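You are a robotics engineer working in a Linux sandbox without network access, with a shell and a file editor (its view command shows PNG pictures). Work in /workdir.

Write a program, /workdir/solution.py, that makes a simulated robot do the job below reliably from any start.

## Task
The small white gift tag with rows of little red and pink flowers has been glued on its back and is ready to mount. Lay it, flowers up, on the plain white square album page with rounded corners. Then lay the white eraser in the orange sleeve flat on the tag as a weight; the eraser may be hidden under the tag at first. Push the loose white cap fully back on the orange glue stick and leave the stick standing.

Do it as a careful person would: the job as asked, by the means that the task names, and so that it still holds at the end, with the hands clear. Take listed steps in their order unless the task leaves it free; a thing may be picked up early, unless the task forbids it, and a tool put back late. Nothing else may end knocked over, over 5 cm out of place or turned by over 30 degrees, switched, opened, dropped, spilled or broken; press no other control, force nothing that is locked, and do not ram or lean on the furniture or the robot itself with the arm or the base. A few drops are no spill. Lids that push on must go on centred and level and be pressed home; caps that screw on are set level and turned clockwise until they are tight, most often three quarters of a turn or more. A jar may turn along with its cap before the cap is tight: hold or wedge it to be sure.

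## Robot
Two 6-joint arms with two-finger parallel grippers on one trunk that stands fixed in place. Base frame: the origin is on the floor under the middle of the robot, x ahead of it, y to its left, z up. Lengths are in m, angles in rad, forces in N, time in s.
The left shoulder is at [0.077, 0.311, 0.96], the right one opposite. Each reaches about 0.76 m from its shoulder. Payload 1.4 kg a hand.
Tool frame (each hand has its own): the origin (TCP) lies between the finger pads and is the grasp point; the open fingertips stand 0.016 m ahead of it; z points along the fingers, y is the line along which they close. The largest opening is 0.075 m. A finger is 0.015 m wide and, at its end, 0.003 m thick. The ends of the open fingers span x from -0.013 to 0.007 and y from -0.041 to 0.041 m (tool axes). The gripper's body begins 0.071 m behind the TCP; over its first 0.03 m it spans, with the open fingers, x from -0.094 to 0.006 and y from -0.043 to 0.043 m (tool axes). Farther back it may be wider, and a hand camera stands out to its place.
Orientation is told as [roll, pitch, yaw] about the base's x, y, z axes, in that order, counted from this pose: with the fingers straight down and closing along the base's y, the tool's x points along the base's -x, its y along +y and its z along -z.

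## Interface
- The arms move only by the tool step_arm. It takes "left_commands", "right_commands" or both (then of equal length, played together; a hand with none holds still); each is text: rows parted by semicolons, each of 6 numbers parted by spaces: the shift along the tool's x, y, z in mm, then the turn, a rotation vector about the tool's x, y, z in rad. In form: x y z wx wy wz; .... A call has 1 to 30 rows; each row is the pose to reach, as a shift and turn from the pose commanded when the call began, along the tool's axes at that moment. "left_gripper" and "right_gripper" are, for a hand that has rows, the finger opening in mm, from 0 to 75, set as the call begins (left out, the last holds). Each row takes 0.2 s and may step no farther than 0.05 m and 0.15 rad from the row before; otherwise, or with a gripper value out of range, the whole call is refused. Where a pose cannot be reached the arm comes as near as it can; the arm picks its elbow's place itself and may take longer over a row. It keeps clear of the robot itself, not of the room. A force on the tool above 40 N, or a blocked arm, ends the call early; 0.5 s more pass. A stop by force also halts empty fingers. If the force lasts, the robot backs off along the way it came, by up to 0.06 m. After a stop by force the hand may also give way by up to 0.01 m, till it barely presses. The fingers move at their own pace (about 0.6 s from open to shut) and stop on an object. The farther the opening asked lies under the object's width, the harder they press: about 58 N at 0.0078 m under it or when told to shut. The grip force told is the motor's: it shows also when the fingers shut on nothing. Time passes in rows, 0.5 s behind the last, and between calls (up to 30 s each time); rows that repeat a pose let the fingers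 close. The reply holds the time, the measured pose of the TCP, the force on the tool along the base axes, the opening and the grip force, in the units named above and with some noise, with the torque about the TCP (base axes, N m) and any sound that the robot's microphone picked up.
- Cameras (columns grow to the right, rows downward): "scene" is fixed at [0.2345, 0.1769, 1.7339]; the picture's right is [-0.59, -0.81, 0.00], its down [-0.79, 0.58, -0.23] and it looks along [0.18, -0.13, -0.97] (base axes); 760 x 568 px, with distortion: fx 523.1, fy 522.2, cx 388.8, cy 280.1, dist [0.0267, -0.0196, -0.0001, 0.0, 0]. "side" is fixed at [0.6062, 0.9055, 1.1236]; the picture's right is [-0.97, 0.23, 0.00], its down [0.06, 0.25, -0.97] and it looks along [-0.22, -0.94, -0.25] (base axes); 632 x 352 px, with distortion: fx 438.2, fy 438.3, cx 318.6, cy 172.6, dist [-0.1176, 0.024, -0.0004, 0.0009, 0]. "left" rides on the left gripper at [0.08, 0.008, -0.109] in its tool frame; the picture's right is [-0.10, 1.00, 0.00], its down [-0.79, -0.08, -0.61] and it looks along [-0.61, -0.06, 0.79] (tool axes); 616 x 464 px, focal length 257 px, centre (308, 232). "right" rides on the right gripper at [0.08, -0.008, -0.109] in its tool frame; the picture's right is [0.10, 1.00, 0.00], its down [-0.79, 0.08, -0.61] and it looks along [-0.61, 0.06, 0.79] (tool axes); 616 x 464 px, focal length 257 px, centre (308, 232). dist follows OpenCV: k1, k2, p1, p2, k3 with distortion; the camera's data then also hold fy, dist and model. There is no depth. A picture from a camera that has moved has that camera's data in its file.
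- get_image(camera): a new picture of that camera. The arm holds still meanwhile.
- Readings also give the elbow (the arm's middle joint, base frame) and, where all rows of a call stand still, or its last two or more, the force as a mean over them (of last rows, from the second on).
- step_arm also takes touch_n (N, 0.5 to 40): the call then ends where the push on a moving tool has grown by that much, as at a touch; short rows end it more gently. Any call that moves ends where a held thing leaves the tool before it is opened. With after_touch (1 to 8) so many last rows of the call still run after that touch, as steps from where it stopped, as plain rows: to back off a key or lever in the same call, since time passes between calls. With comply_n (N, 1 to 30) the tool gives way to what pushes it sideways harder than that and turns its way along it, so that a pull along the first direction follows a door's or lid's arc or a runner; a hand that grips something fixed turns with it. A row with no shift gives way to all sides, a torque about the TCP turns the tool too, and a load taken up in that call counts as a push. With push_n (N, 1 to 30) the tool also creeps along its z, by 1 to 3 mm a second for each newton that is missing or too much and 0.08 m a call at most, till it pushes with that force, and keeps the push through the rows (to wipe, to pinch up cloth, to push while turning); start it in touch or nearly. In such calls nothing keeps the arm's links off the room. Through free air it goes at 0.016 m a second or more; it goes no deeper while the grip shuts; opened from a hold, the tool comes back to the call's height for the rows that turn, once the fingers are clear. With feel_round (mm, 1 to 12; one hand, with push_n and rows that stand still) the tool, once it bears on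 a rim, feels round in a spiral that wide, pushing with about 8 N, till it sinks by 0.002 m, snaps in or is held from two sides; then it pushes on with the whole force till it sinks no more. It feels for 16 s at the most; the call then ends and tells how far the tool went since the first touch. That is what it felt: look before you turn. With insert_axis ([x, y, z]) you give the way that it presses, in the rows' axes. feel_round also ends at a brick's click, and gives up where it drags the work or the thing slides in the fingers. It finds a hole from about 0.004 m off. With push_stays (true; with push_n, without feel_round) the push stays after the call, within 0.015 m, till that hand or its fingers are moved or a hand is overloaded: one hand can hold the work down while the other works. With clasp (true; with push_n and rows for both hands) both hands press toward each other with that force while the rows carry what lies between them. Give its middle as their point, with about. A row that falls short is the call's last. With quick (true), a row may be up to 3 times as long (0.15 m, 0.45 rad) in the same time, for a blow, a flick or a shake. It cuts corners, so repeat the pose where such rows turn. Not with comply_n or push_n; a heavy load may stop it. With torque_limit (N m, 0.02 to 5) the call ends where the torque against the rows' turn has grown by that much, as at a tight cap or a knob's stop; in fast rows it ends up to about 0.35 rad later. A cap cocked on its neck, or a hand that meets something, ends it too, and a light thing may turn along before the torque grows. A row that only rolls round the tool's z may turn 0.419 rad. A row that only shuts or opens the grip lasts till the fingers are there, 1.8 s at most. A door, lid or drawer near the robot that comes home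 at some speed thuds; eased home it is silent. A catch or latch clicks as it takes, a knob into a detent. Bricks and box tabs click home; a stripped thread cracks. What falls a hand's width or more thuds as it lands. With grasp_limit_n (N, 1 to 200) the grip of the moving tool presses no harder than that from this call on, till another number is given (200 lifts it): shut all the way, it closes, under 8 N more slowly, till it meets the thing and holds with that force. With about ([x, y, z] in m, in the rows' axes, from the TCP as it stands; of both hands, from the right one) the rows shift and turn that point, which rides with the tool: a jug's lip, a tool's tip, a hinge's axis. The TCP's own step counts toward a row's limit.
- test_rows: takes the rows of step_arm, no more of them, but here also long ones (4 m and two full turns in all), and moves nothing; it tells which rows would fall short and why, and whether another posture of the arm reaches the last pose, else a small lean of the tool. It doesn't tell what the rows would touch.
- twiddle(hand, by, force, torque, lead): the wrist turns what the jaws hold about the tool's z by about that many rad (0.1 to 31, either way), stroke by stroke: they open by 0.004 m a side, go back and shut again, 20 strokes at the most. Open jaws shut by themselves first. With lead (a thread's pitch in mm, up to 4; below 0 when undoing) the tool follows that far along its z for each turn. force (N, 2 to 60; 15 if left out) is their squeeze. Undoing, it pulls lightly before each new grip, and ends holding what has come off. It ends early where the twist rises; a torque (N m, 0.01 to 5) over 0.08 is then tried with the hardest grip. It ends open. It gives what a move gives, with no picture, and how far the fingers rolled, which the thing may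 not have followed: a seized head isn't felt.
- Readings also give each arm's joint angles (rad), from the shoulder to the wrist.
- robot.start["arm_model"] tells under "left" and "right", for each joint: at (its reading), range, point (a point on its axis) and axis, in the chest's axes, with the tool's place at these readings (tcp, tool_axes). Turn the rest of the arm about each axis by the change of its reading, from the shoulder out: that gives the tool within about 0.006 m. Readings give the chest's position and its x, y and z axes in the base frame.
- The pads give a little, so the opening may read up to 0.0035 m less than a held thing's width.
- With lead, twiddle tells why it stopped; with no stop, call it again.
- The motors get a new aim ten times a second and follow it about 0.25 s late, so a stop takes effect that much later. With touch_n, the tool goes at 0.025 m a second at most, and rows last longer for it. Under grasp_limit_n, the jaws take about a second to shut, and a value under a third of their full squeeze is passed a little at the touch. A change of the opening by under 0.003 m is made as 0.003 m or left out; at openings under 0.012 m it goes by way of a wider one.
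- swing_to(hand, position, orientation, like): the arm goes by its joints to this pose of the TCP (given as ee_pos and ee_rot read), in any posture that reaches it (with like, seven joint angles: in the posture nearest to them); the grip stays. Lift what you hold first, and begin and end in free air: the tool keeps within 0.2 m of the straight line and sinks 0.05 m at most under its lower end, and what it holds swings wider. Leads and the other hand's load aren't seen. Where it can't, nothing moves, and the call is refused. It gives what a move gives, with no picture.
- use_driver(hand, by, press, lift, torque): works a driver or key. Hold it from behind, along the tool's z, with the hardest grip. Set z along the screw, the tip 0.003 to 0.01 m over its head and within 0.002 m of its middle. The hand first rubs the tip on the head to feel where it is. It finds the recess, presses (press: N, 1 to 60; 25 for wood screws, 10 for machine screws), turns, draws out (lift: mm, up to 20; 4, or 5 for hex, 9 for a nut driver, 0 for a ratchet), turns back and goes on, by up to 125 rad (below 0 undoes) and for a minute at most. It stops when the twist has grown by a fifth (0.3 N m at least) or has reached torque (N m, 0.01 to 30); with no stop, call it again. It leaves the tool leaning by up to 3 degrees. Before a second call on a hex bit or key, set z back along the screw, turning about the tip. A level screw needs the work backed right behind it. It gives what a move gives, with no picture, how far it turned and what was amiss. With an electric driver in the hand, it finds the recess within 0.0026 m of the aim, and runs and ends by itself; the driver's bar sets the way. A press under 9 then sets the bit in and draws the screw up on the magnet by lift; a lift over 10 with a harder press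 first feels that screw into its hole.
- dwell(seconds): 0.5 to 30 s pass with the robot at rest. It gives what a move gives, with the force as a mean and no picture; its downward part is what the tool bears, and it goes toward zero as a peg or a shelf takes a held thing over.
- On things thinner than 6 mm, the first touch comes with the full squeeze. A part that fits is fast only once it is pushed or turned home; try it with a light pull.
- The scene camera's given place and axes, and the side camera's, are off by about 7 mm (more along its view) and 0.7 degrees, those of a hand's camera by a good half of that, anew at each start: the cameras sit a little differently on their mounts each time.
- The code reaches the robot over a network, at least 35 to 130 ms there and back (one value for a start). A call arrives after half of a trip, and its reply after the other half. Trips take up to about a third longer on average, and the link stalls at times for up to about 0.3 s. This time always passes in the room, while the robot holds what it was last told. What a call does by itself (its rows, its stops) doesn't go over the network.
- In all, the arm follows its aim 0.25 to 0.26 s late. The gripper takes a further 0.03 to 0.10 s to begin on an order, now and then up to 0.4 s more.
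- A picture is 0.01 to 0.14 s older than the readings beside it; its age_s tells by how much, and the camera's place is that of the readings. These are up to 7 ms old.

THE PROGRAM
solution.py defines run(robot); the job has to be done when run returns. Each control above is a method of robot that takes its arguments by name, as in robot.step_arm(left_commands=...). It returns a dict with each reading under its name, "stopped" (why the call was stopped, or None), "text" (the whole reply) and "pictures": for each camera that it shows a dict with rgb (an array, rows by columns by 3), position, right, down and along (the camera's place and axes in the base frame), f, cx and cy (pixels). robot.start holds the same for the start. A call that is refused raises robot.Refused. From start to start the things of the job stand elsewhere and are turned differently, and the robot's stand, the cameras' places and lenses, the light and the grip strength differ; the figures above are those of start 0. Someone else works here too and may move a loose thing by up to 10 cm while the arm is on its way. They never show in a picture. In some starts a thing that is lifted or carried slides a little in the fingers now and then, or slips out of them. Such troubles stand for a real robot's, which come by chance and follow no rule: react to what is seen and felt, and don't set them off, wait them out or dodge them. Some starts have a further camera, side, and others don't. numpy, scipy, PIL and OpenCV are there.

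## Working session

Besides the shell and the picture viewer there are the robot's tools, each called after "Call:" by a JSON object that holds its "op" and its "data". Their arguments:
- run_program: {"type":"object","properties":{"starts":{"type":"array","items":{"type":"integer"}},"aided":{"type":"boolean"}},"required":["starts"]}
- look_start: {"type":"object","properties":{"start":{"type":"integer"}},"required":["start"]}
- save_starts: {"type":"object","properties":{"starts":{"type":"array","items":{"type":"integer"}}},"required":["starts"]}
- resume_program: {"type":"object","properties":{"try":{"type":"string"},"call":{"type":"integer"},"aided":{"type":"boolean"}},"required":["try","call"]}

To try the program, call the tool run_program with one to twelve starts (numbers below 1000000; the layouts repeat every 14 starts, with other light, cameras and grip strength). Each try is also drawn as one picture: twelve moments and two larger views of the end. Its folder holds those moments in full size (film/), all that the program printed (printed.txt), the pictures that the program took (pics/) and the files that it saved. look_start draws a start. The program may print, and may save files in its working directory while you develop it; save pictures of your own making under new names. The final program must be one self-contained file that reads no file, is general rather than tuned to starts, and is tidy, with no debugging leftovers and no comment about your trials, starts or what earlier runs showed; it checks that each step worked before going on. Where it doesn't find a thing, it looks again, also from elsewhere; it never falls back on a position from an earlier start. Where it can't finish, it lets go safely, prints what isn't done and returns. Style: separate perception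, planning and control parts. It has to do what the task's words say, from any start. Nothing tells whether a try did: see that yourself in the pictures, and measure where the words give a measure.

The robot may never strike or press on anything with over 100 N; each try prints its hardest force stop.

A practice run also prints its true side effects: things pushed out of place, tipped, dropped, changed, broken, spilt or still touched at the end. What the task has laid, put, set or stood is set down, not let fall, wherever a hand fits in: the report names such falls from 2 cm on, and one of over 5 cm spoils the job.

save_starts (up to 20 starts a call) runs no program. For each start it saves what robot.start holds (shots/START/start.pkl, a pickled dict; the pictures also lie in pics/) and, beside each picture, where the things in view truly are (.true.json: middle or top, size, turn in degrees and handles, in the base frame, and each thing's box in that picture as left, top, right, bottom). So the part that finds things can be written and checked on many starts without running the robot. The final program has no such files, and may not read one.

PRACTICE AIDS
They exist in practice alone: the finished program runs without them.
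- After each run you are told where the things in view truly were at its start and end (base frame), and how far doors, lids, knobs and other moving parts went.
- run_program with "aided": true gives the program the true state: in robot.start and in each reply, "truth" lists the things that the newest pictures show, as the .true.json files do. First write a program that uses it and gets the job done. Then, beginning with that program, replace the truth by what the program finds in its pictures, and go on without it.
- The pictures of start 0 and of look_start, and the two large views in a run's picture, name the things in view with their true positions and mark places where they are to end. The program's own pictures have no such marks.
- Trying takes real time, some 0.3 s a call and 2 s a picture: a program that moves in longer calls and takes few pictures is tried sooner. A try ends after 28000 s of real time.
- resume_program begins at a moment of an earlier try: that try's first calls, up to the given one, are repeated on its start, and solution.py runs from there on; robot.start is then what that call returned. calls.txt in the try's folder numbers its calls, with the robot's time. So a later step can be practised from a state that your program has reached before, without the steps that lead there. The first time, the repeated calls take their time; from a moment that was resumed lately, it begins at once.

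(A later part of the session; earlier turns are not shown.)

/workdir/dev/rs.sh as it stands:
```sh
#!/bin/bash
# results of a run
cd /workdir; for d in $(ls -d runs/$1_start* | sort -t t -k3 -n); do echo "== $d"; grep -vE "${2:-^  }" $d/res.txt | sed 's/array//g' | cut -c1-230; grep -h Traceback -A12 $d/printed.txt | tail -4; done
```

```bash
cd /workdir && cat src/70_job.py; cat mk.sh dev/hooks.py
```

```text
# ======================================================================================
# The job
# ======================================================================================

class Scene:
    """Where the things were seen last, and the ways to look for them."""

    def __init__(self, robot):
        self.robot, self.places = robot, {}

    def survey(self, *kinds):
        """Notes where the scene camera shows these things."""
        picture = snap(self.robot, "scene")
        view = View(picture)
        keep(view, picture)  # DEV
        for kind in kinds:
            sighting = locate(view, kind)
            if sighting:
                self.places[kind] = kind.grounded(view, sighting.pose)
        return view

    def likely_places(self, arm, kind):
        """Places to look for a thing, from the likeliest to a sweep over the arm's side."""
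        if kind in self.places:
            yield self.places.pop(kind)
        if arm.load is None:
            arm.park()
        view, base = self.survey(kind), arm.kinematics.base
        if kind in self.places:
            yield self.places.pop(kind)
        yield from sorted(kind.hints(view), key=lambda hint: level_distance(hint[:3, 3], base))[:3]
        for reach, angle in product((0.40, 0.54), (0, 25, -20, 45)):
            toward_middle = heading(-np.sign(base[1]) * angle * DEG)
            yield flat_pose(base * [1, 1, 0] + reach * toward_middle + kind.height * UP)

    def note(self, arm, kind, sighting):
        self.places[kind] = arm.calibration.level_by(arm.joints, sighting.pose, kind.height, kind.levels)
        return self.places[kind]

    def seek(self, arm, kind):
        """Finds a thing with the hand's camera from above and gives its pose."""
        for place in self.likely_places(arm, kind):
            for _ in range(2):
                arm.travel(self.planner(arm).looking(place))
                sighting = locate(arm.look(), kind, place)
                if not sighting:
                    break
                aimed_at, place = place, self.note(arm, kind, sighting)
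                if level_distance(aimed_at[:3, 3], place[:3, 3]) < 0.06:
                    return place
        raise Trouble(f"the {kind.name} is not to be seen")

    def recall(self, arm, kind):
        return self.places[kind] if kind in self.places else self.seek(arm, kind)

    def track(self, arm, kind, view=None, leeway=0.015):
        """Measures a thing anew from close by and makes sure that it has stayed in place."""
        expected, view = self.places[kind], view or arm.look()
        sighting = locate_near(view, kind, expected, 25) or locate(view, kind) or confirm(view, kind, expected)
        if not sighting:
            del self.places[kind]
            raise Trouble(f"the {kind.name} is no longer in its place")
        pose = self.note(arm, kind, sighting)
        say("  track", kind.name, step_between(expected, pose) * np.repeat([1e3, 57.3], 3))  # DEV
        if level_distance(pose[:3, 3], expected[:3, 3]) > leeway:
            raise Trouble(f"the {kind.name} has moved")
        return pose

    def planner(self, arm):
        standing = [(STICK_KIND, NECK_TOP)] + [(CAP_KIND, CAP_HEIGHT)] * (arm.side == "left")
        return Planner(arm.kinematics, [(self.places[kind][:3, 3], height)
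                                        for kind, height in standing if kind in self.places])


class Step:
    """One step of the job. It looks, acts and checks, and raises Trouble in order to be tried again."""

    TRIES = 6

    def __init__(self, scene, arm):
        self.scene, self.arm = scene, arm

    def carry_out(self):
        """Tries till the step has worked, and tells whether it has."""
        for count in range(1, self.TRIES + 1):
            try:
                self.attempt()
                return True
            except (Trouble, self.arm.robot.Refused) as trouble:
                reason = trouble
                res("TROUBLE", reason, true_all(self.arm.robot))  # DEV
            with suppress(Trouble, self.arm.robot.Refused):
                self.back_off(count)
        print(f"Not done: {self.aim}, because {reason}.")
        return False

    def back_off(self, count):
        """Gets clear after this many failures; every other time it starts over with an empty hand."""
        self.arm.move(shifted(self.arm.pose, 0.02 * UP), pace=0.005)
        if self.arm.load is not None and count % 2 == 0:
            self.put_back()

    def put_back(self):
        self.arm.climb()
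        self.arm.move(self.arm.aloft(self.arm.source), shifted(self.arm.source, 0.02 * UP))
        self.arm.move(self.arm.source, pace=0.004)
        self.release()

    def grasp(self, thing, width, force):
        """Shuts the fingers on the thing that stands between them at this pose."""
        arm = self.arm
        load, source = inverse(arm.pose) @ thing, arm.pose
        load[1, 3] = 0
        arm.grip(0, 6, grasp_limit_n=force)
        if abs(arm.opening - width) > 6 * MM:
            arm.grip(self.opening)
            raise Trouble("the fingers have missed")
        arm.load, arm.source = load, source

    def release(self):
        self.arm.load = None
        self.arm.grip(self.opening, 4)
        self.arm.move(shifted(self.arm.pose, 0.05 * UP), pace=0.008, hold=1)

    def look_past_load(self, shape, hull):
        """Measures how the load sits in the hand by now, and gives the view with it left out."""
        arm = self.arm
        if arm.opening < 8 * MM:
            arm.load = None
            raise Trouble("the load has slipped out of the fingers")
        view = arm.look()
        old = arm.load  # DEV
        arm.load = locate_held(view, shape, arm.pose, arm.load)
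        change = step_between(old, arm.load) * np.repeat([1e3, 57.3], 3)  # DEV
        if abs(change).max() > 2.5: res("SLID", change)  # DEV
        view.hide(apply(arm.pose @ arm.load, hull), 2)
        return view


class TagStep(Step):
    aim = "laying the tag on the page"

    def __init__(self, scene, arm):
        super().__init__(scene, arm)
        self.yaw = None     # how the tag was turned when it was let go
        self.laid = None    # its pose on the page, shifted from the page's middle

    def attempt(self):
        if self.arm.load is None:
            if self.yaw is not None and self.lies_on_page():
                return
            self.scene.survey(TAG_KIND, PAGE_KIND, STICK_KIND, CAP_KIND)
            self.take()
        self.lay()
        if not self.lies_on_page():
            raise Trouble("the tag does not lie on the page")

    def take(self):
        """Slips one finger under the edge that overhangs the eraser, lifts it and pinches."""
        scene, arm = self.scene, self.arm
        tag = scene.seek(arm, TAG_KIND)
        scene.places[ERASER_KIND] = flat_pose([*tag[:2, 3], TABLE], yaw_of(tag) + np.pi / 2)
        arm.grip(TAG_OPENING, 1)
        arm.travel(scene.planner(arm).tag_pick(tag).tip_at(tag[:3, 3], -42, 30))
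        tag = scene.track(arm, TAG_KIND, leeway=0.025)
        pinch = scene.planner(arm).tag_pick(tag)
        arm.settle(pinch.tip_at(tag[:3, 3], -36, 4.5), (1.5 * MM, 1.2 * MM))
        tag = scene.track(arm, TAG_KIND)
        arm.settle(pinch.tip_at(tag[:3, 3], -34, 4.5), (1.5 * MM, 1.0 * MM))
        arm.move(pinch.tip_at(tag[:3, 3], -15, 4.5), pace=0.004)
        arm.move(pinch.tip_at(tag[:3, 3], -15, 10), pace=0.003)
        arm.move(shifted(arm.pose, 8 * MM * UP), pace=0.003, hold=2, opening=0, grasp_limit_n=10)
        source = arm.pose
        arm.move(shifted(arm.pose, 25 * MM * UP), pace=0.006, hold=1)
        if not card_shows(arm.look(), arm.pose):
            raise Trouble("the tag is not between the fingers")
        arm.load, arm.source, self.twist = np.eye(4), source, yaw_of(scene.places.pop(TAG_KIND)) - pinch.yaw

    def page(self, leeway):
        view = self.arm.look()
        view.hide(apply(self.arm.pose, PINCHED_TAG), 2)
        return self.scene.track(self.arm, PAGE_KIND, view, leeway)

    def lay(self):
        """Sets the tag's far edge on the page, opens, and draws the lower finger out from under it."""
        scene, arm = self.scene, self.arm
        scene.survey(PAGE_KIND)
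        page = scene.recall(arm, PAGE_KIND)
        pinch = scene.planner(arm).tag_lay(page, arm.pose)
        arm.move(shifted(pinch.laying(page, 25), -0.02 * pinch.ahead), hold=1)
        page = self.page(0.04)
        pinch = scene.planner(arm).tag_lay(page, arm.pose)
        arm.move(pinch.laying(page, 9), pace=0.006, hold=1)
        page = self.page(0.015)
        arm.settle(pinch.laying(page), (1.5 * MM, 1.5 * MM), (0, 0, FINGERTIP))
        arm.load, self.yaw = None, pinch.yaw + self.twist
        arm.grip(8 * MM, 3)
        arm.move(pinch.lowering(page, 14 * DEG, TAG_OPENING), pinch.tip_at(page[:3, 3], -38, 11),
                 pace=0.003, opening=TAG_OPENING)
        arm.move(pinch.tip_at(page[:3, 3], -46, 40))

    def lies_on_page(self):
        self.arm.grip(75 * MM, 1)
        page = self.scene.seek(self.arm, PAGE_KIND)
        tag = locate_flowers(self.arm.look(), page, self.yaw)
        if tag is None or level_distance(tag[:3, 3], page[:3, 3]) > 0.018:
            return False
        self.laid = shifted(tag, -page[:3, 3])
        res("tag on page", self.laid[:2, 3] / MM, round(wrapped(yaw_of(tag) - yaw_of(page), np.pi / 2) / DEG), true_offset(self.arm.robot, "floral tag", "album page"))  # DEV
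        return True

    def back_off(self, count):
        """The tag is given up only in the end, since it is hard to take again."""
        super().back_off(count if count == self.TRIES else 1)

    def release(self):
        self.arm.load = None
        self.arm.grip(TAG_OPENING, 3)
        self.arm.move(shifted(self.arm.pose, -0.025 * unit(self.arm.pose[:3, 2] * [1, 1, 0])), pace=0.004)


class EraserStep(Step):
    aim, opening = "laying the eraser on the tag", 75 * MM

    def __init__(self, scene, arm, laid_tag):
        super().__init__(scene, arm)
        self.laid_tag = laid_tag

    def tag(self):
        return shifted(self.laid_tag, self.scene.recall(self.arm, PAGE_KIND)[:3, 3])

    def attempt(self):
        if self.arm.load is None:
            self.take()
        self.lay()
        self.inspect()

    def take(self):
        scene, arm, tip = self.scene, self.arm, (0, 0, FINGERTIP)
        arm.grip(self.opening, 1)
        tag, eraser = self.tag(), scene.seek(arm, ERASER_KIND)
        arm.move(scene.planner(arm).eraser_pick(eraser, tag).at(eraser[:3, 3], 0, 50), hold=1)
        eraser = scene.track(arm, ERASER_KIND)
        taking = scene.planner(arm).eraser_pick(eraser, tag)
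        arm.settle(taking.at(eraser[:3, 3], 2, 17, tip), (2 * MM, 3 * MM), tip)
        eraser = scene.track(arm, ERASER_KIND)
        arm.settle(taking.at(eraser[:3, 3], 2, 5.5, tip), (1.5 * MM, 1.2 * MM), tip)
        self.grasp(eraser, ERASER_LENGTH, 15)
        self.dip = taking.dip
        arm.move(shifted(arm.pose, 20 * MM * UP), pace=0.006, hold=1)
        self.look_past_load(SLEEVE, ERASER_CORNERS)

    def lay(self):
        scene, arm = self.scene, self.arm
        laying = scene.planner(arm).eraser_lay(self.tag(), self.dip)

        def over_tag(up):
            yaw = bearing(laying.rotation @ arm.load[:3, 0])
            return flat_pose(self.tag()[:3, 3] + up * MM * UP, yaw) @ inverse(arm.load)

        for up, pace, leeway in ((25, 0.012, 0.025), (10, 0.005, 0.015)):
            arm.move(over_tag(up), pace=pace, hold=1)
            scene.track(arm, PAGE_KIND, self.look_past_load(SLEEVE, ERASER_CORNERS), leeway)
            res("  eraser z", (apply(arm.pose @ arm.load, 6 * MM * UP) - scene.places[PAGE_KIND][:3, 3]) / MM, true_offset(arm.robot, "eraser", "album page")[1:2])  # DEV
        arm.settle(over_tag(2), (1.5 * MM, 1.2 * MM), arm.load[:3, 3])
        scene.places[ERASER_KIND] = arm.pose @ arm.load
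        self.release()

    def inspect(self):
        """Makes sure that the eraser lies flat in the middle of the tag."""
        view, believed = self.arm.look(), self.arm.pose
        weight = locate_near(view, WEIGHT_KIND, self.scene.places[ERASER_KIND], 45)
        if weight:
            view.hide(apply(weight.pose, ERASER_CORNERS))
            self.scene.track(self.arm, PAGE_KIND, view)
            place = apply(self.arm.pose @ inverse(believed), weight.position)
            res("eraser", (place - self.tag()[:3, 3]) / MM, true_offset(self.arm.robot, "eraser", "floral tag"))  # DEV
        if not weight or level_distance(place, self.tag()[:3, 3]) > 0.012:
            raise Trouble("the eraser does not lie on the tag")


class CapStep(Step):
    aim, opening = "pushing the cap on the glue stick", CAP_OPENING

    def __init__(self, scene, arm):
        super().__init__(scene, arm)
        self.engaged = False    # the cap is on the neck, so lifting it may lift the stick
        self.home = False

    def attempt(self):
        if not self.home:
            if self.arm.load is None:
                self.take()
            if not self.engaged:
                self.hook()
            self.work_on()
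            self.press_home()
        self.inspect()

    def take(self):
        scene, arm = self.scene, self.arm
        arm.grip(self.opening, 1)
        scene.survey(STICK_KIND, CAP_KIND)
        stick, cap = scene.seek(arm, STICK_KIND), scene.seek(arm, CAP_KIND)
        taking = scene.planner(arm).cap_pick(cap, stick)
        arm.move(taking.at(cap[:3, 3], 0, 110), taking.at(cap[:3, 3], 0, 60), hold=1)
        arm.settle(taking.at(scene.track(arm, CAP_KIND)[:3, 3], -1.5, 28), (1.2 * MM, 2 * MM))
        cap = scene.track(arm, CAP_KIND, leeway=0.005)
        self.grasp(flat_pose(cap[:3, 3], taking.yaw), 2 * CAP_RADIUS, 30)
        self.dip = taking.dip
        self.look_past_load(CAP, CAP_HULL)

    @property
    def mouth(self):
        return self.arm.load[:3, 3]

    def cap_at(self, place, ahead=0, up=0, tilt=(0, 0)):
        """The tool pose with the cap's mouth this many mm from the place, and its left edge raised
        and its near edge dipped by so many degrees."""
        mouth = place + MM * (ahead * heading(self.yaw) + up * UP)
        rotation = turn(UP * self.yaw) @ turn([tilt[0] * DEG, -tilt[1] * DEG, 0])
        return make_pose(mouth, rotation) @ inverse(self.arm.load)

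    def neck(self, leeway):
        stick = self.scene.track(self.arm, STICK_KIND, self.look_past_load(CAP, CAP_HULL), leeway)
        return apply(stick, NECK_TOP * UP)

    def hook(self):
        """The cap fits too closely to be aimed on straight. Its near edge is dipped and drawn
        against the neck, which centres the stick, and then it is turned level."""
        arm, planner = self.arm, self.scene.planner(self.arm)
        stick = self.scene.recall(arm, STICK_KIND)
        if planner.capping_comfort(stick, self.dip) < 0:
            raise Trouble("the cap is not held so that it reaches the stick")
        self.yaw = planner.outward(stick)
        top = self.cap_at(apply(stick, NECK_TOP * UP), 0, 32)
        arm.move(shifted(arm.pose, max(0, top[2, 3] - arm.pose[2, 3] - 0.01) * UP), top, hold=1)
        arm.move(self.cap_at(self.neck(0.025), -7, 12, (0, HOOK_TILT)), pace=0.005, hold=1)
        for _ in range(5):
            neck = self.neck(0.015)
            goal = self.cap_at(neck, -7, 2, (0, HOOK_TILT))
            miss = (apply(goal, self.mouth) - apply(arm.pose, self.mouth)) @ turn(self.yaw * UP) / MM
            res("  over neck", miss, true_offset(arm.robot, "glue stick cap", "glue stick")[1:2])  # DEV
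            if np.all(np.abs(miss) < (3, 1.2, 1.5)):
                break
            arm.settle(goal, (1.5 * MM, 1 * MM), self.mouth, 3)
        arm.move(self.cap_at(neck, 4, 1.5, (0, HOOK_TILT)), pace=0.002)
        self.engaged = True
        arm.move(*(self.cap_at(neck, ahead, up, (0, tilt))
                   for ahead, up, tilt in ((4, -1.5, 15), (3, -3, 10), (1.5, -5, 5), (0, -6, 0))), pace=0.002)

    def seat(self):
        """How far the neck reaches into the held cap, and how far it is off the cap's middle."""
        if self.arm.opening < 8 * MM:
            self.arm.load, self.engaged = None, False
            raise Trouble("the cap has slipped out of the fingers")
        cap = self.arm.pose @ self.arm.load
        neck = locate_neck(self.arm.look(), cap, self.scene.places[STICK_KIND][:3, 3])
        if neck is None:
            self.engaged = False
            raise Trouble("the stick is not to be seen under the cap")
        self.scene.places[STICK_KIND] = flat_pose([*apply(neck, -NECK_TOP * UP)[:2], TABLE])
        mouth = apply(inverse(neck), cap[:3, 3])
        res("  seat", -mouth / MM, "tilt", turn(-self.yaw * UP) @ neck[:3, 2] / DEG * [1, 1, 0], "z %.1f" % ((TABLE + NECK_TOP - cap[2, 3]) / MM), self.arm.sounds, true_cap(self.arm.robot))  # DEV
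        return -mouth[2], np.hypot(*mouth[:2])

    def depth(self):
        return self.seat()[0]

    def above_foot(self):
        return np.r_[self.scene.places[STICK_KIND][:2, 3], apply(self.arm.pose, self.mouth)[2]]

    def push(self, force, rock=0):
        """Pushes from right above the stick's foot, while the cap rocks round by so many degrees."""
        tilts = [rock * heading(angle * DEG)[:2] for angle in range(0, 361, 30)] if rock else []
        self.arm.press([self.cap_at(self.above_foot(), tilt=tilt) for tilt in [(0, 0), *tilts, (0, 0)]],
                       self.mouth, force)

    def work_on(self):
        """Works the cap over the neck with a light push. If it won't go, it is lifted off."""
        arm = self.arm
        arm.sounds = ""
        depth, off_centre = self.seat()
        for force, rock in ((2.5, 0), (3.5, 0), (3, 5), (4, 7), (6, 0), (4, 7)):
            if off_centre > 2.5 * MM:
                arm.move(shifted(arm.pose, 4 * MM * UP), pace=0.003)
                arm.settle(self.cap_at(self.above_foot()), (1 * MM, 2 * MM), self.mouth, 3)
            self.push(force, rock)
            depth, off_centre = self.seat()
            if depth > 5 * MM:
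                return
        self.push(0)
        resting = arm.pose
        arm.move(shifted(resting, 10 * MM * UP), pace=0.003)
        self.engaged = self.depth() > -4 * MM
        if self.engaged:
            arm.move(resting, pace=0.003)
        raise Trouble("the cap does not go over the neck")

    def press_home(self):
        """Pushes harder step by step till the cap snaps home."""
        for force in (5, 9, 12, 15, 18, 21):
            self.push(force)
            depth = self.depth()
            if "snap" in self.arm.sounds:
                break
        self.push(force / 2)
        self.depth()
        self.push(0.5)
        if "snap" not in self.arm.sounds and depth < SEATED_DEPTH - 1 * MM:
            raise Trouble("the cap does not go home")
        self.scene.places[CAPPED_KIND] = self.scene.places.pop(STICK_KIND)
        self.home, self.engaged = True, False
        self.release()

    def inspect(self):
        """Makes sure that the stick stands with the cap on it."""
        stick = self.scene.seek(self.arm, CAPPED_KIND)
        if not is_capped(self.arm.look(), stick):
            self.scene.places[STICK_KIND], self.home = stick, False
            raise Trouble("the cap is not on the stick")

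    def back_off(self, count):
        if not self.engaged:
            super().back_off(count)
        elif count == self.TRIES:
            self.push(0.5)
            self.release()


def run(robot):
    scene, left, right = Scene(robot), Arm(robot, "left"), Arm(robot, "right")
    right.park()
    tag_step = TagStep(scene, left)
    if tag_step.carry_out():
        EraserStep(scene, left, tag_step.laid).carry_out()
    else:
        print(f"Not done: {EraserStep.aim}, because the tag is not on the page.")
    left.park()
    CapStep(scene, right).carry_out()
    right.park()
    scene.survey()  # DEV
    res("END", true_all(robot))  # DEV
#!/bin/bash
# usage: mk.sh [experiment.py]   development build with logging hooks
cd /workdir; cat src/[0-9]*.py dev/hooks.py $1 > solution.py; python3 -m py_compile solution.py

import pickle as _pickle
np.set_printoptions(precision=2, suppress=True, linewidth=170)
_PICS, _MOVES = [], []
def say(*a):
    with open("dev.txt", "a") as f: print(*a, file=f)
def record(arm, reply):
    if hasattr(arm, "aim"):
        _MOVES.append((arm.side, reply["t"], arm.aim, arm.pose, arm.joints, arm.force, arm.opening))
        arm.raw = reply; arm.torque = np.array(reply[arm.side + "_wrist_torque"]); arm.lead = arm.motors.solve(arm.aim, arm.joints)[0] - arm.joints
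        say("   ", arm.side[0], "t %.1f" % reply["t"], "p", (arm.pose[:3, 3] / MM).round(1), "lag", (step_between(arm.reading, arm.aim)[:3] / MM).round(1),
            "lead", (arm.lead * 1e3).round(0), "F", arm.force, "w %.1f" % (arm.opening / MM), "g", reply[arm.side + "_grip_force"], reply["stopped"] or "", reply.get("heard", ""))
        extra = [l for l in reply["text"].splitlines() if not l.startswith(("left", "right", "chest", "t:"))]
        if extra: say("    TEXT", extra)
def keep(view, picture, arm=None):
    k = len(_PICS); _PICS.append(1)
    say("    PIC", k, arm.side if arm else "scene")
    with open("pics.pkl", "ab") as f:
        _pickle.dump(dict(truth={n: t for n, t in _LAST.items() if n in ('floral tag', 'album page', 'eraser', 'glue stick', 'glue stick cap')}, picture=picture, pose=view.pose, side=arm and arm.side, tool=arm and arm.pose, joints=arm and arm.joints, opening=arm and arm.opening, mount=arm and arm.mount, load=arm and arm.load, doubts=(view.lean_doubt, view.rise_doubt)), f)
def truth(r): return {t["name"]: t for t in r["truth"]}
def peek(robot, cam, names=None):
    r = robot.get_image(camera=cam); keep(View(r["pictures"][cam]), r["pictures"][cam])
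    for n, t in truth(r).items():
        if names and n in names: say("    TRUE", n, t["centre"], t.get("size"), t.get("yaw"), t.get("tilt"), t.get("foot_top_z"))
    return truth(r)
def hand_axes(yaw, dip, roll):
    z = np.cos(dip) * heading(yaw) - np.sin(dip) * UP
    return turn(z * roll) @ axes_from(z, heading(yaw + np.pi / 2))
def res(*a):
    say('RES',*a)
    with open('res.txt','a') as f: print(*a,file=f)
_TRUTH = {}
def note_truth(reply):
    global _LAST
    _LAST = {t["name"]: t for t in reply.get("truth", [])}; _TRUTH.update(_LAST)
def true_offset(robot, a, b):
    if a not in _TRUTH or b not in _TRUTH: return ""
    return "true", (np.array(_TRUTH[a]["centre"]) - _TRUTH[b]["centre"]) / MM, _TRUTH[a]["yaw"], _TRUTH[b]["yaw"]
def true_all(robot):
    return " ".join("%s%s%s/%s" % (n.split()[-1], (np.array(_TRUTH[n]["centre"]) / MM).round().astype(int).tolist(), round(_TRUTH[n]["yaw"]), _TRUTH[n].get("tilt")) for n in ("floral tag", "album page", "eraser", "glue stick", "glue stick cap") if n in _TRUTH).replace(", ", ",")
def true_cap(robot):
    if "truth" not in robot.start: return ""
    t=_LAST; c=t.get('glue stick cap'); st=t.get('glue stick'); return c and (c['centre'][2],c['tilt']),st and st['tilt']
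```

```bash
cd /workdir && ./mk.sh
```

```text
(no output)
```

Call:
{"op": "run_program", "data": {"starts": [18,19,20,21,22,23,24,25,26,27,28,29], "aided": true}}

```text
start 18: the program ran to its end; ended at 120 s after 104 calls; force stops 0; side effects: none; picture: runs/036_start18/film.png
truly, at the start (base frame, m): floral tag middle [0.499, 0.21, 0.772], turned -90.0 degrees; album page middle [0.586, -0.077, 0.76], turned -80.0 degrees; eraser middle [0.5, 0.21, 0.766], turned -90.0 degrees; glue stick middle [0.453, -0.326, 0.803], turned -100.0 degrees; glue core middle [0.453, -0.326, 0.823], slid to -0.0 (shut 0.0, open 0.012); glue stick cap middle [0.44, -0.2, 0.777], turned -90.0 degrees; glue stick knob middle [0.453, -0.326, 0.764], turned to -0.0 degrees (shut 0.0, open 720.0); plain gift tag middle [0.683, 0.415, 0.76], turned 121.0 degrees
truly, at the end (base frame, m): floral tag middle [0.585, -0.078, 0.761], turned -149.0 degrees; album page middle [0.586, -0.078, 0.76], turned -80.0 degrees; eraser middle [0.581, -0.078, 0.767], turned -148.0 degrees; glue stick middle [0.451, -0.326, 0.803], turned -99.0 degrees; glue stick cap middle [0.451, -0.326, 0.841], turned -109.0 degrees; glue core middle [0.451, -0.326, 0.823], slid to 0.0 (shut 0.0, open 0.012); glue stick knob middle [0.451, -0.326, 0.764], turned to 0.0 degrees (shut 0.0, open 720.0)
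truly, parts that move: glue core slides from 0 (shut) to 12 (open) mm: -0 at the start, -0 to -0 on the way, 0 at the end; glue stick knob turns from 0 (shut) to 720 (open) degrees: -0 at the start, -0 to -0 on the way, 0 at the end; tag end turns from 0 (shut) to 80 (open) degrees: 0 at the start, 0 to 0 on the way, 0 at the end; clip jaw turns from 0 (shut) to 32 (open) degrees: 2 at the start, 2 to 2 on the way, 2 at the end; tin lid turns from 0 (shut) to 115 (open) degrees: -0 at the start, -0 to -0 on the way, -0 at the end; booklet cover turns from 0 (shut) to 178 (open) degrees: -0 at the start, -0 to -0 on the way, -0 at the end; tag end turns from 0 (shut) to 80 (open) degrees: -0 at the start, -0 to -0 on the way, -0 at the end; tag end turns from 0 (shut) to 80 (open) degrees: 0 at the start, 0 to 0 on the way, 0 at the end

start 19: the program ran to its end; ended at 118 s after 104 calls; force stops 0; side effects: none; picture: runs/036_start19/film.png
truly, at the start (base frame, m): floral tag middle [0.499, 0.21, 0.772], turned -90.0 degrees; album page middle [0.452, 0.008, 0.76], turned 45.0 degrees; eraser middle [0.5, 0.21, 0.766], turned -90.0 degrees; glue stick middle [0.591, -0.196, 0.803], turned 0.0 degrees; glue stick cap middle [0.44, -0.2, 0.777], turned -90.0 degrees; glue core middle [0.591, -0.196, 0.823], slid to -0.0 (shut 0.0, open 0.012); glue stick knob middle [0.591, -0.196, 0.764], turned to -0.0 degrees (shut 0.0, open 720.0)
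truly, at the end (base frame, m): floral tag middle [0.454, 0.008, 0.761], turned -136.0 degrees; album page middle [0.453, 0.007, 0.76], turned 45.0 degrees; eraser middle [0.452, 0.007, 0.767], turned -135.0 degrees; glue stick middle [0.591, -0.196, 0.803], turned 1.0 degrees; glue stick cap middle [0.591, -0.196, 0.841], turned -97.0 degrees
truly, parts that move: glue core slides from 0 (shut) to 12 (open) mm: -0 at the start, -0 to -0 on the way, 0 at the end; glue stick knob turns from 0 (shut) to 720 (open) degrees: -0 at the start, -0 to -0 on the way, 0 at the end; tag end turns from 0 (shut) to 80 (open) degrees: 0 at the start, 0 to 0 on the way, 0 at the end; clip jaw turns from 0 (shut) to 32 (open) degrees: 2 at the start, 2 to 2 on the way, 2 at the end; tin lid turns from 0 (shut) to 115 (open) degrees: -0 at the start, -0 to -0 on the way, -0 at the end; booklet cover turns from 0 (shut) to 178 (open) degrees: -0 at the start, -0 to -0 on the way, -0 at the end; tag end turns from 0 (shut) to 80 (open) degrees: -0 at the start, -0 to -0 on the way, -0 at the end; tag end turns from 0 (shut) to 80 (open) degrees: 0 at the start, 0 to 0 on the way, 0 at the end

start 20: the program ran to its end; ended at 153 s after 146 calls; force stops 0; side effects: none; picture: runs/036_start20/film.png
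truly, at the start (base frame, m): floral tag middle [0.499, 0.26, 0.772], turned -90.0 degrees; album page middle [0.531, -0.038, 0.76], turned 34.0 degrees; eraser middle [0.5, 0.26, 0.766], turned -90.0 degrees; glue stick middle [0.603, -0.134, 0.803], turned 88.0 degrees; glue stick cap middle [0.44, -0.15, 0.777], turned -90.0 degrees; glue core middle [0.603, -0.134, 0.823], slid to -0.0 (shut 0.0, open 0.012); glue stick knob middle [0.603, -0.134, 0.764], turned to -0.0 degrees (shut 0.0, open 720.0)
truly, at the end (base frame, m): floral tag middle [0.533, -0.039, 0.761], turned -146.0 degrees; album page middle [0.532, -0.039, 0.76], turned 34.0 degrees; eraser middle [0.531, -0.041, 0.767], turned -146.0 degrees; glue stick middle [0.601, -0.136, 0.803], turned 88.0 degrees
truly, parts that move: glue core slides from 0 (shut) to 12 (open) mm: -0 at the start, -0 to -0 on the way, 0 at the end; glue stick knob turns from 0 (shut) to 720 (open) degrees: -0 at the start, -0 to 0.1 on the way, 0.1 at the end; tag end turns from 0 (shut) to 80 (open) degrees: 0 at the start, 0 to 0 on the way, 0 at the end; clip jaw turns from 0 (shut) to 32 (open) degrees: 2 at the start, 2 to 2 on the way, 2 at the end; tin lid turns from 0 (shut) to 115 (open) degrees: -0 at the start, -0 to -0 on the way, -0 at the end; booklet cover turns from 0 (shut) to 178 (open) degrees: -0 at the start, -0 to -0 on the way, -0 at the end; tag end turns from 0 (shut) to 80 (open) degrees: -0 at the start, -0 to -0 on the way, -0 at the end; tag end turns from 0 (shut) to 80 (open) degrees: 0 at the start, 0 to 0 on the way, 0 at the end

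start 21: the program ran to its end; ended at 131 s after 112 calls; force stops 0; side effects: none; picture: runs/036_start21/film.png
truly, at the start (base frame, m): floral tag middle [0.499, 0.21, 0.772], turned -90.0 degrees; album page middle [0.446, 0.028, 0.76], turned 34.0 degrees; eraser middle [0.5, 0.21, 0.766], turned -90.0 degrees; glue stick middle [0.515, -0.344, 0.803], turned -141.0 degrees; glue stick cap middle [0.44, -0.2, 0.777], turned -90.0 degrees; glue core middle [0.515, -0.344, 0.823], slid to -0.0 (shut 0.0, open 0.012); glue stick knob middle [0.515, -0.344, 0.764], turned to -0.0 degrees (shut 0.0, open 720.0); plain gift tag middle [0.683, 0.415, 0.76], turned 121.0 degrees
truly, at the end (base frame, m): floral tag middle [0.445, 0.025, 0.761], turned -148.0 degrees; album page middle [0.446, 0.028, 0.76], turned 34.0 degrees; eraser middle [0.444, 0.023, 0.767], turned -146.0 degrees; glue stick middle [0.502, -0.343, 0.803], turned -141.0 degrees; glue stick cap middle [0.502, -0.343, 0.841], turned -110.0 degrees; glue core middle [0.502, -0.343, 0.823], slid to -0.0 (shut 0.0, open 0.012); glue stick knob middle [0.502, -0.342, 0.764], turned to -0.0 degrees (shut 0.0, open 720.0)
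truly, parts that move: glue core slides from 0 (shut) to 12 (open) mm: -0 at the start, -0 to -0 on the way, -0 at the end; glue stick knob turns from 0 (shut) to 720 (open) degrees: -0 at the start, -0 to -0 on the way, -0 at the end; tag end turns from 0 (shut) to 80 (open) degrees: 0 at the start, 0 to 0 on the way, 0 at the end; clip jaw turns from 0 (shut) to 32 (open) degrees: 2 at the start, 2 to 2 on the way, 2 at the end; tin lid turns from 0 (shut) to 115 (open) degrees: -0 at the start, -0 to -0 on the way, -0 at the end; tag end turns from 0 (shut) to 80 (open) degrees: 0 at the start, 0 to 0 on the way, 0 at the end; booklet cover turns from 0 (shut) to 178 (open) degrees: -0 at the start, -0 to -0 on the way, -0 at the end; tag end turns from 0 (shut) to 80 (open) degrees: -0 at the start, -0 to -0 on the way, -0 at the end

start 22: the program ran to its end; ended at 112 s after 108 calls; force stops 0; side effects: none; picture: runs/036_start22/film.png
truly, at the start (base frame, m): floral tag middle [0.549, 0.21, 0.772], turned -90.0 degrees; album page middle [0.571, 0.095, 0.76], turned 118.0 degrees; eraser middle [0.55, 0.21, 0.766], turned -90.0 degrees; glue stick middle [0.464, -0.254, 0.803], turned 128.0 degrees; glue core middle [0.464, -0.254, 0.823], slid to -0.0 (shut 0.0, open 0.012); glue stick cap middle [0.49, -0.2, 0.777], turned -90.0 degrees; glue stick knob middle [0.464, -0.254, 0.764], turned to -0.0 degrees (shut 0.0, open 720.0)
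truly, at the end (base frame, m): floral tag middle [0.572, 0.099, 0.761], turned -63.0 degrees; album page middle [0.572, 0.095, 0.76], turned 118.0 degrees; eraser middle [0.572, 0.093, 0.767], turned -62.0 degrees; glue stick middle [0.463, -0.254, 0.803], turned 128.0 degrees; glue stick cap middle [0.463, -0.254, 0.841], turned -121.0 degrees; glue core middle [0.463, -0.254, 0.823], slid to -0.0 (shut 0.0, open 0.012); glue stick knob middle [0.463, -0.254, 0.764], turned to -0.0 degrees (shut 0.0, open 720.0)
truly, parts that move: glue core slides from 0 (shut) to 12 (open) mm: -0 at the start, -0 to -0 on the way, -0 at the end; glue stick knob turns from 0 (shut) to 720 (open) degrees: -0 at the start, -0 to -0 on the way, -0 at the end; clip jaw turns from 0 (shut) to 32 (open) degrees: 2 at the start, 2 to 2 on the way, 2 at the end; tag end turns from 0 (shut) to 80 (open) degrees: 0 at the start, 0 to 0 on the way, 0 at the end; tin lid turns from 0 (shut) to 115 (open) degrees: -0 at the start, -0 to -0 on the way, -0 at the end; booklet cover turns from 0 (shut) to 178 (open) degrees: -0 at the start, -0 to -0 on the way, -0 at the end; tag end turns from 0 (shut) to 80 (open) degrees: -0 at the start, -0 to -0 on the way, -0 at the end; tag end turns from 0 (shut) to 80 (open) degrees: 0 at the start, 0 to 0 on the way, 0 at the end

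start 23: the program ran to its end; ended at 150 s after 133 calls; force stops 0; side effects: none; picture: runs/036_start23/film.png
truly, at the start (base frame, m): floral tag middle [0.449, 0.26, 0.772], turned -90.0 degrees; album page middle [0.499, 0.016, 0.76], turned 67.0 degrees; eraser middle [0.45, 0.26, 0.766], turned -90.0 degrees; glue stick middle [0.445, -0.126, 0.803], turned -148.0 degrees; glue core middle [0.445, -0.126, 0.823], slid to -0.0 (shut 0.0, open 0.012); glue stick cap middle [0.39, -0.15, 0.777], turned -90.0 degrees; glue stick knob middle [0.445, -0.126, 0.764], turned to -0.0 degrees (shut 0.0, open 720.0)
truly, at the end (base frame, m): floral tag middle [0.499, 0.014, 0.761], turned -114.0 degrees; album page middle [0.499, 0.016, 0.76], turned 67.0 degrees; eraser middle [0.497, 0.01, 0.767], turned -114.0 degrees; glue stick middle [0.443, -0.127, 0.803], turned -147.0 degrees; glue stick cap middle [0.443, -0.127, 0.841], turned -91.0 degrees; glue core middle [0.443, -0.127, 0.823], slid to -0.0 (shut 0.0, open 0.012); rubber stamp middle [0.65, -0.46, 0.792], turned -80.0 degrees; plain gift tag middle [0.633, 0.465, 0.76], turned 121.0 degrees; glue stick knob middle [0.443, -0.127, 0.764], turned to -0.0 degrees (shut 0.0, open 720.0)
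truly, parts that move: glue core slides from 0 (shut) to 12 (open) mm: -0 at the start, -0 to -0 on the way, -0 at the end; glue stick knob turns from 0 (shut) to 720 (open) degrees: -0 at the start, -0 to -0 on the way, -0 at the end; tag end turns from 0 (shut) to 80 (open) degrees: 0 at the start, 0 to 0 on the way, 0 at the end; tin lid turns from 0 (shut) to 115 (open) degrees: -0 at the start, -0 to -0 on the way, -0 at the end; booklet cover turns from 0 (shut) to 178 (open) degrees: -0 at the start, -0 to -0 on the way, -0 at the end; tag end turns from 0 (shut) to 80 (open) degrees: -0 at the start, -0 to -0 on the way, -0 at the end; tag end turns from 0 (shut) to 80 (open) degrees: 0 at the start, 0 to 0 on the way, 0 at the end; tag end turns from 0 (shut) to 80 (open) degrees: -0 at the start, -0 to -0 on the way, -0 at the end

start 24: the program ran to its end; ended at 133 s after 115 calls; force stops 0; side effects: none; picture: runs/036_start24/film.png
truly, at the start (base frame, m): floral tag middle [0.499, 0.21, 0.772], turned -90.0 degrees; album page middle [0.482, -0.049, 0.76], turned 90.0 degrees; eraser middle [0.5, 0.21, 0.766], turned -90.0 degrees; glue stick middle [0.491, -0.258, 0.803], turned -103.0 degrees; glue core middle [0.491, -0.258, 0.823], slid to -0.0 (shut 0.0, open 0.012); glue stick cap middle [0.44, -0.2, 0.777], turned -90.0 degrees; glue stick knob middle [0.491, -0.258, 0.764], turned to -0.0 degrees (shut 0.0, open 720.0)
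truly, at the end (base frame, m): floral tag middle [0.485, -0.047, 0.761], turned -91.0 degrees; album page middle [0.484, -0.05, 0.76], turned 90.0 degrees; eraser middle [0.484, -0.051, 0.767], turned -90.0 degrees; glue stick middle [0.488, -0.258, 0.803], turned -104.0 degrees; glue stick cap middle [0.488, -0.258, 0.841], turned -102.0 degrees; glue stick knob middle [0.488, -0.258, 0.764], turned to 0.0 degrees (shut 0.0, open 720.0)
truly, parts that move: glue core slides from 0 (shut) to 12 (open) mm: -0 at the start, -0 to -0 on the way, 0 at the end; glue stick knob turns from 0 (shut) to 720 (open) degrees: -0 at the start, -0 to -0 on the way, 0 at the end; tag end turns from 0 (shut) to 80 (open) degrees: 0 at the start, 0 to 0 on the way, 0 at the end; clip jaw turns from 0 (shut) to 32 (open) degrees: 2 at the start, 2 to 2 on the way, 2 at the end; tin lid turns from 0 (shut) to 115 (open) degrees: -0 at the start, -0 to -0 on the way, -0 at the end; booklet cover turns from 0 (shut) to 178 (open) degrees: -0 at the start, -0 to -0 on the way, -0 at the end; tag end turns from 0 (shut) to 80 (open) degrees: 0 at the start, 0 to 0 on the way, 0 at the end; tag end turns from 0 (shut) to 80 (open) degrees: -0 at the start, -0 to -0 on the way, -0 at the end

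start 25: the program ran to its end; ended at 140 s after 129 calls; force stops 0; side effects: none; picture: runs/036_start25/film.png
truly, at the start (base frame, m): floral tag middle [0.499, 0.21, 0.772], turned -90.0 degrees; album page middle [0.523, 0.034, 0.76], turned -85.0 degrees; eraser middle [0.5, 0.21, 0.766], turned -90.0 degrees; glue stick middle [0.622, -0.227, 0.803], turned 18.0 degrees; glue stick cap middle [0.44, -0.2, 0.777], turned -90.0 degrees; glue core middle [0.622, -0.227, 0.823], slid to -0.0 (shut 0.0, open 0.012); glue stick knob middle [0.622, -0.227, 0.764], turned to -0.0 degrees (shut 0.0, open 720.0)
truly, at the end (base frame, m): floral tag middle [0.525, 0.036, 0.761], turned -85.0 degrees; album page middle [0.524, 0.034, 0.76], turned -85.0 degrees; eraser middle [0.524, 0.03, 0.767], turned -85.0 degrees; glue stick middle [0.622, -0.227, 0.803], turned 17.0 degrees
truly, parts that move: glue core slides from 0 (shut) to 12 (open) mm: -0 at the start, -0 to -0 on the way, 0 at the end; glue stick knob turns from 0 (shut) to 720 (open) degrees: -0 at the start, -0 to 0.1 on the way, 0.1 at the end; tag end turns from 0 (shut) to 80 (open) degrees: 0 at the start, 0 to 0 on the way, 0 at the end; clip jaw turns from 0 (shut) to 32 (open) degrees: 2 at the start, 2 to 2 on the way, 2 at the end; tin lid turns from 0 (shut) to 115 (open) degrees: -0 at the start, -0 to -0 on the way, -0 at the end; booklet cover turns from 0 (shut) to 178 (open) degrees: -0 at the start, -0 to -0 on the way, -0 at the end; tag end turns from 0 (shut) to 80 (open) degrees: -0 at the start, -0 to -0 on the way, -0 at the end; tag end turns from 0 (shut) to 80 (open) degrees: 0 at the start, 0 to 0 on the way, 0 at the end

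start 26: the program ran to its end; ended at 162 s after 145 calls; force stops 0; side effects: none; picture: runs/036_start26/film.png
truly, at the start (base frame, m): floral tag middle [0.549, 0.21, 0.772], turned -90.0 degrees; album page middle [0.674, -0.007, 0.76], turned -150.0 degrees; eraser middle [0.55, 0.21, 0.766], turned -90.0 degrees; glue stick middle [0.543, -0.143, 0.803], turned -72.0 degrees; glue stick cap middle [0.49, -0.2, 0.777], turned -90.0 degrees; glue core middle [0.543, -0.143, 0.823], slid to -0.0 (shut 0.0, open 0.012); glue stick knob middle [0.543, -0.143, 0.764], turned to -0.0 degrees (shut 0.0, open 720.0)
truly, at the end (base frame, m): floral tag middle [0.675, -0.009, 0.761], turned -140.0 degrees; album page middle [0.676, -0.006, 0.76], turned -150.0 degrees; eraser middle [0.671, -0.009, 0.767], turned -127.0 degrees; glue stick middle [0.545, -0.143, 0.803], turned -72.0 degrees
truly, parts that move: glue core slides from 0 (shut) to 12 (open) mm: -0 at the start, -0 to -0 on the way, 0 at the end; glue stick knob turns from 0 (shut) to 720 (open) degrees: -0 at the start, -0 to -0 on the way, 0 at the end; clip jaw turns from 0 (shut) to 32 (open) degrees: 2 at the start, 2 to 2 on the way, 2 at the end; tag end turns from 0 (shut) to 80 (open) degrees: 0 at the start, 0 to 0 on the way, 0 at the end; tin lid turns from 0 (shut) to 115 (open) degrees: -0 at the start, -0 to -0 on the way, -0 at the end; booklet cover turns from 0 (shut) to 178 (open) degrees: -0 at the start, -0 to -0 on the way, -0 at the end; tag end turns from 0 (shut) to 80 (open) degrees: -0 at the start, -0 to -0 on the way, -0 at the end; tag end turns from 0 (shut) to 80 (open) degrees: 0 at the start, 0 to 0 on the way, -0 at the end

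start 27: the program ran to its end; ended at 129 s after 122 calls; force stops 0; side effects: none; picture: runs/036_start27/film.png
truly, at the start (base frame, m): floral tag middle [0.499, 0.21, 0.772], turned -90.0 degrees; album page middle [0.559, 0.062, 0.76], turned -159.0 degrees; eraser middle [0.5, 0.21, 0.766], turned -90.0 degrees; glue stick middle [0.61, -0.207, 0.803], turned -128.0 degrees; glue stick cap middle [0.44, -0.2, 0.777], turned -90.0 degrees; glue core middle [0.61, -0.207, 0.823], slid to -0.0 (shut 0.0, open 0.012); glue stick knob middle [0.61, -0.207, 0.764], turned to -0.0 degrees (shut 0.0, open 720.0)
truly, at the end (base frame, m): floral tag middle [0.56, 0.064, 0.761], turned -70.0 degrees; album page middle [0.561, 0.062, 0.76], turned -159.0 degrees; eraser middle [0.562, 0.058, 0.767], turned -70.0 degrees; glue stick middle [0.61, -0.207, 0.803], turned -128.0 degrees
truly, parts that move: glue core slides from 0 (shut) to 12 (open) mm: -0 at the start, -0 to -0 on the way, 0 at the end; glue stick knob turns from 0 (shut) to 720 (open) degrees: -0 at the start, -0 to -0 on the way, 0 at the end; tag end turns from 0 (shut) to 80 (open) degrees: 0 at the start, 0 to 0 on the way, 0 at the end; clip jaw turns from 0 (shut) to 32 (open) degrees: 2 at the start, 2 to 2 on the way, 2 at the end; tin lid turns from 0 (shut) to 115 (open) degrees: -0 at the start, -0 to -0 on the way, -0 at the end; booklet cover turns from 0 (shut) to 178 (open) degrees: -0 at the start, -0 to -0 on the way, -0 at the end; tag end turns from 0 (shut) to 80 (open) degrees: -0 at the start, -0 to -0 on the way, -0 at the end; tag end turns from 0 (shut) to 80 (open) degrees: 0 at the start, 0 to 0 on the way, 0 at the end

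start 28: the program ran to its end; ended at 170 s after 142 calls; force stops 0; side effects: none; picture: runs/036_start28/film.png
truly, at the start (base frame, m): floral tag middle [0.549, 0.26, 0.772], turned -90.0 degrees; album page middle [0.501, -0.004, 0.76], turned -84.0 degrees; eraser middle [0.55, 0.26, 0.766], turned -90.0 degrees; glue stick middle [0.564, -0.086, 0.803], turned 30.0 degrees; glue stick cap middle [0.49, -0.15, 0.777], turned -90.0 degrees; glue core middle [0.564, -0.086, 0.823], slid to -0.0 (shut 0.0, open 0.012); glue stick knob middle [0.564, -0.086, 0.764], turned to -0.0 degrees (shut 0.0, open 720.0)
truly, at the end (base frame, m): floral tag middle [0.503, -0.001, 0.761], turned -84.0 degrees; album page middle [0.502, -0.004, 0.76], turned -84.0 degrees; eraser middle [0.502, -0.005, 0.767], turned -85.0 degrees; glue stick middle [0.564, -0.086, 0.803], turned 30.0 degrees
truly, parts that move: glue core slides from 0 (shut) to 12 (open) mm: -0 at the start, -0 to -0 on the way, 0 at the end; glue stick knob turns from 0 (shut) to 720 (open) degrees: -0 at the start, -0 to -0 on the way, 0 at the end; clip jaw turns from 0 (shut) to 32 (open) degrees: 2 at the start, 2 to 2 on the way, 2 at the end; tag end turns from 0 (shut) to 80 (open) degrees: 0 at the start, 0 to 0 on the way, 0 at the end; tin lid turns from 0 (shut) to 115 (open) degrees: -0 at the start, -0 to -0 on the way, -0 at the end; booklet cover turns from 0 (shut) to 178 (open) degrees: -0 at the start, -0 to -0 on the way, -0 at the end; tag end turns from 0 (shut) to 80 (open) degrees: -0 at the start, -0 to -0 on the way, -0 at the end; tag end turns from 0 (shut) to 80 (open) degrees: -0 at the start, -0 to -0 on the way, 0 at the end

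start 29: the program ran to its end; ended at 115 s after 107 calls; force stops 0; side effects: none; picture: runs/036_start29/film.png
truly, at the start (base frame, m): floral tag middle [0.499, 0.26, 0.772], turned -90.0 degrees; album page middle [0.464, -0.014, 0.76], turned -2.0 degrees; eraser middle [0.5, 0.26, 0.766], turned -90.0 degrees; glue stick middle [0.477, -0.237, 0.803], turned -41.0 degrees; glue stick cap middle [0.44, -0.15, 0.777], turned -90.0 degrees; glue core middle [0.477, -0.237, 0.823], slid to -0.0 (shut 0.0, open 0.012); glue stick knob middle [0.477, -0.237, 0.764], turned to -0.0 degrees (shut 0.0, open 720.0)
truly, at the end (base frame, m): floral tag middle [0.466, -0.014, 0.761], turned -94.0 degrees; album page middle [0.464, -0.014, 0.76], turned -2.0 degrees; eraser middle [0.467, -0.016, 0.767], turned -92.0 degrees; glue stick middle [0.475, -0.238, 0.803], turned -41.0 degrees; glue stick cap middle [0.475, -0.238, 0.841], turned -103.0 degrees; glue core middle [0.475, -0.238, 0.823], slid to -0.0 (shut 0.0, open 0.012); glue stick knob middle [0.475, -0.238, 0.764], turned to -0.0 degrees (shut 0.0, open 720.0)
truly, parts that move: glue core slides from 0 (shut) to 12 (open) mm: -0 at the start, -0 to -0 on the way, -0 at the end; glue stick knob turns from 0 (shut) to 720 (open) degrees: -0 at the start, -0 to -0 on the way, -0 at the end; clip jaw turns from 0 (shut) to 32 (open) degrees: 2 at the start, 2 to 2 on the way, 2 at the end; tag end turns from 0 (shut) to 80 (open) degrees: 0 at the start, 0 to 0 on the way, 0 at the end; tin lid turns from 0 (shut) to 115 (open) degrees: -0 at the start, -0 to -0 on the way, -0 at the end; booklet cover turns from 0 (shut) to 178 (open) degrees: -0 at the start, -0 to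 -0 on the way, -0 at the end; tag end turns from 0 (shut) to 80 (open) degrees: -0 at the start, -0 to -0 on the way, -0 at the end; tag end turns from 0 (shut) to 80 (open) degrees: 0 at the start, 0 to 0 on the way, 0 at the end
```

```bash
cd /workdir && dev/rs.sh 036 | grep -vE '^(eraser \[)' | cut -c1-220; cat runs/036_start*/printed.txt | head
```

```text
== runs/036_start18
tag on page [-2.59 -1.98] 22 ('true', ([-1.,  0.,  1.]), -149.0, -80.0)
SLID [ 2.02  0.    1.3  -0.49  4.1  -0.51]
END tag[585,-78,761]-149/0 page[586,-78,760]-80/0 eraser[581,-78,767]-148/0 stick[451,-326,803]-99/0 cap[451,-326,841]-109/0
== runs/036_start19
tag on page [-0.08 -0.47] 0 ('true', ([1., 1., 1.]), -136.0, 45.0)
END tag[454,8,761]-136/0 page[453,7,760]45/0 eraser[452,7,767]-135/0 stick[591,-196,803]1/0 cap[591,-196,841]-97/0
== runs/036_start20
tag on page [-1.16 -1.84] 0 ('true', ([1., 0., 1.]), -146.0, 34.0)
TROUBLE the eraser has moved tag[533,-39,761]-146/0 page[532,-39,760]34/0 eraser[562,274,766]-86/0 stick[603,-134,803]88/0 cap[440,-150,777]-90/0
END tag[533,-39,761]-146/0 page[532,-39,760]34/0 eraser[531,-41,767]-146/0 stick[601,-136,803]88/0 cap[601,-136,841]-95/0
== runs/036_start21
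tag on page [-2.56 -3.59] 0 ('true', ([-1., -3.,  1.]), -148.0, 34.0)
END tag[445,25,761]-148/0 page[446,28,760]34/0 eraser[444,23,767]-146/0 stick[502,-343,803]-141/0 cap[502,-343,841]-110/0
== runs/036_start22
tag on page [2.14 1.24] 0 ('true', ([0., 4., 1.]), -63.0, 118.0)
SLID [ 3.49  0.13  1.7   0.12  1.46 -0.08]
END tag[572,99,761]-63/0 page[572,95,760]118/0 eraser[572,93,767]-62/0 stick[463,-254,803]128/0 cap[463,-254,841]-121/0
== runs/036_start23
tag on page [-1.16 -4.1 ] -1 ('true', ([ 0., -2.,  1.]), -114.0, 67.0)
TROUBLE the left arm was stopped (stopped in row 5 (left hand): the held thing left the tool; the commanded pose is now the measured one) tag[499,14,761]-114/0 page[499,16,760]67/0 eraser[450,260,766]-90/0 stick[445,-126
TROUBLE the load has slipped out of the fingers tag[499,14,761]-114/0 page[499,16,760]67/0 eraser[450,260,766]-90/0 stick[445,-126,803]-148/0 cap[390,-150,777]-90/0
END tag[499,14,761]-114/0 page[499,16,760]67/0 eraser[497,10,767]-114/0 stick[443,-127,803]-147/0 cap[443,-127,841]-91/0
== runs/036_start24
tag on page [1.15 0.6 ] 0 ('true', ([1., 3., 1.]), -91.0, 90.0)
TROUBLE the eraser has moved tag[485,-47,761]-91/0 page[484,-50,760]90/0 eraser[496,136,766]-90/0 stick[491,-258,803]-103/0 cap[440,-200,777]-90/0
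END tag[485,-47,761]-91/0 page[484,-50,760]90/0 eraser[484,-51,767]-90/0 stick[488,-258,803]-104/0 cap[488,-258,841]-102/0
== runs/036_start25
tag on page [ 1.17 -0.11] 1 ('true', ([1., 2., 1.]), -85.0, -85.0)
SLID [-0.02  0.02 -0.26 -0.12  2.62  0.1 ]
END tag[525,36,761]-85/0 page[524,34,760]-85/0 eraser[524,30,767]-85/0 stick[622,-227,803]17/0 cap[622,-227,841]-99/0
== runs/036_start26
tag on page [-1.96 -3.69] 12 ('true', ([-1., -3.,  1.]), -140.0, -150.0)
TROUBLE the eraser is no longer in its place tag[675,-9,761]-140/0 page[676,-6,760]-150/0 eraser[576,148,766]-83/0 stick[543,-143,803]-72/0 cap[490,-200,777]-90/0
SLID [-0.47  0.29 -0.23 -1.04 -3.63 -0.14]
END tag[675,-9,761]-140/0 page[676,-6,760]-150/0 eraser[671,-9,767]-127/0 stick[545,-143,803]-72/0 cap[545,-143,841]-87/0
== runs/036_start27
tag on page [-0.05 -0.74] -1 ('true', ([-1.,  2.,  1.]), -70.0, -159.0)
TROUBLE the eraser has moved tag[560,64,761]-70/0 page[561,62,760]-159/0 eraser[570,231,766]-81/0 stick[610,-207,803]-128/0 cap[440,-200,777]-90/0
END tag[560,64,761]-70/0 page[561,62,760]-159/0 eraser[562,58,767]-70/0 stick[610,-207,803]-128/0 cap[610,-207,841]-96/0
== runs/036_start28
tag on page [ 1.66 -0.13] -1 ('true', ([1., 3., 1.]), -84.0, -84.0)
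TROUBLE the left arm was stopped (stopped in row 8 (left hand): the held thing left the tool; the commanded pose is now the measured one) tag[503,-1,761]-84/0 page[502,-4,760]-84/0 eraser[546,262,781]-90/1 stick[564,-86,
TROUBLE the load has slipped out of the fingers tag[503,-1,761]-84/0 page[502,-4,760]-84/0 eraser[546,262,781]-90/1 stick[564,-86,803]30/0 cap[490,-150,777]-90/0
TROUBLE the eraser has moved tag[503,-1,761]-84/0 page[502,-4,760]-84/0 eraser[474,248,766]-89/0 stick[564,-86,803]30/0 cap[490,-150,777]-90/0
END tag[503,-1,761]-84/0 page[502,-4,760]-84/0 eraser[502,-5,767]-85/0 stick[564,-86,803]30/0 cap[564,-86,841]-86/0
== runs/036_start29
tag on page [ 1.09 -1.71] 0 ('true', ([2., 0., 1.]), -94.0, -2.0)
END tag[466,-14,761]-94/0 page[464,-14,760]-2/0 eraser[467,-16,767]-92/0 stick[475,-238,803]-41/0 cap[475,-238,841]-103/0
```

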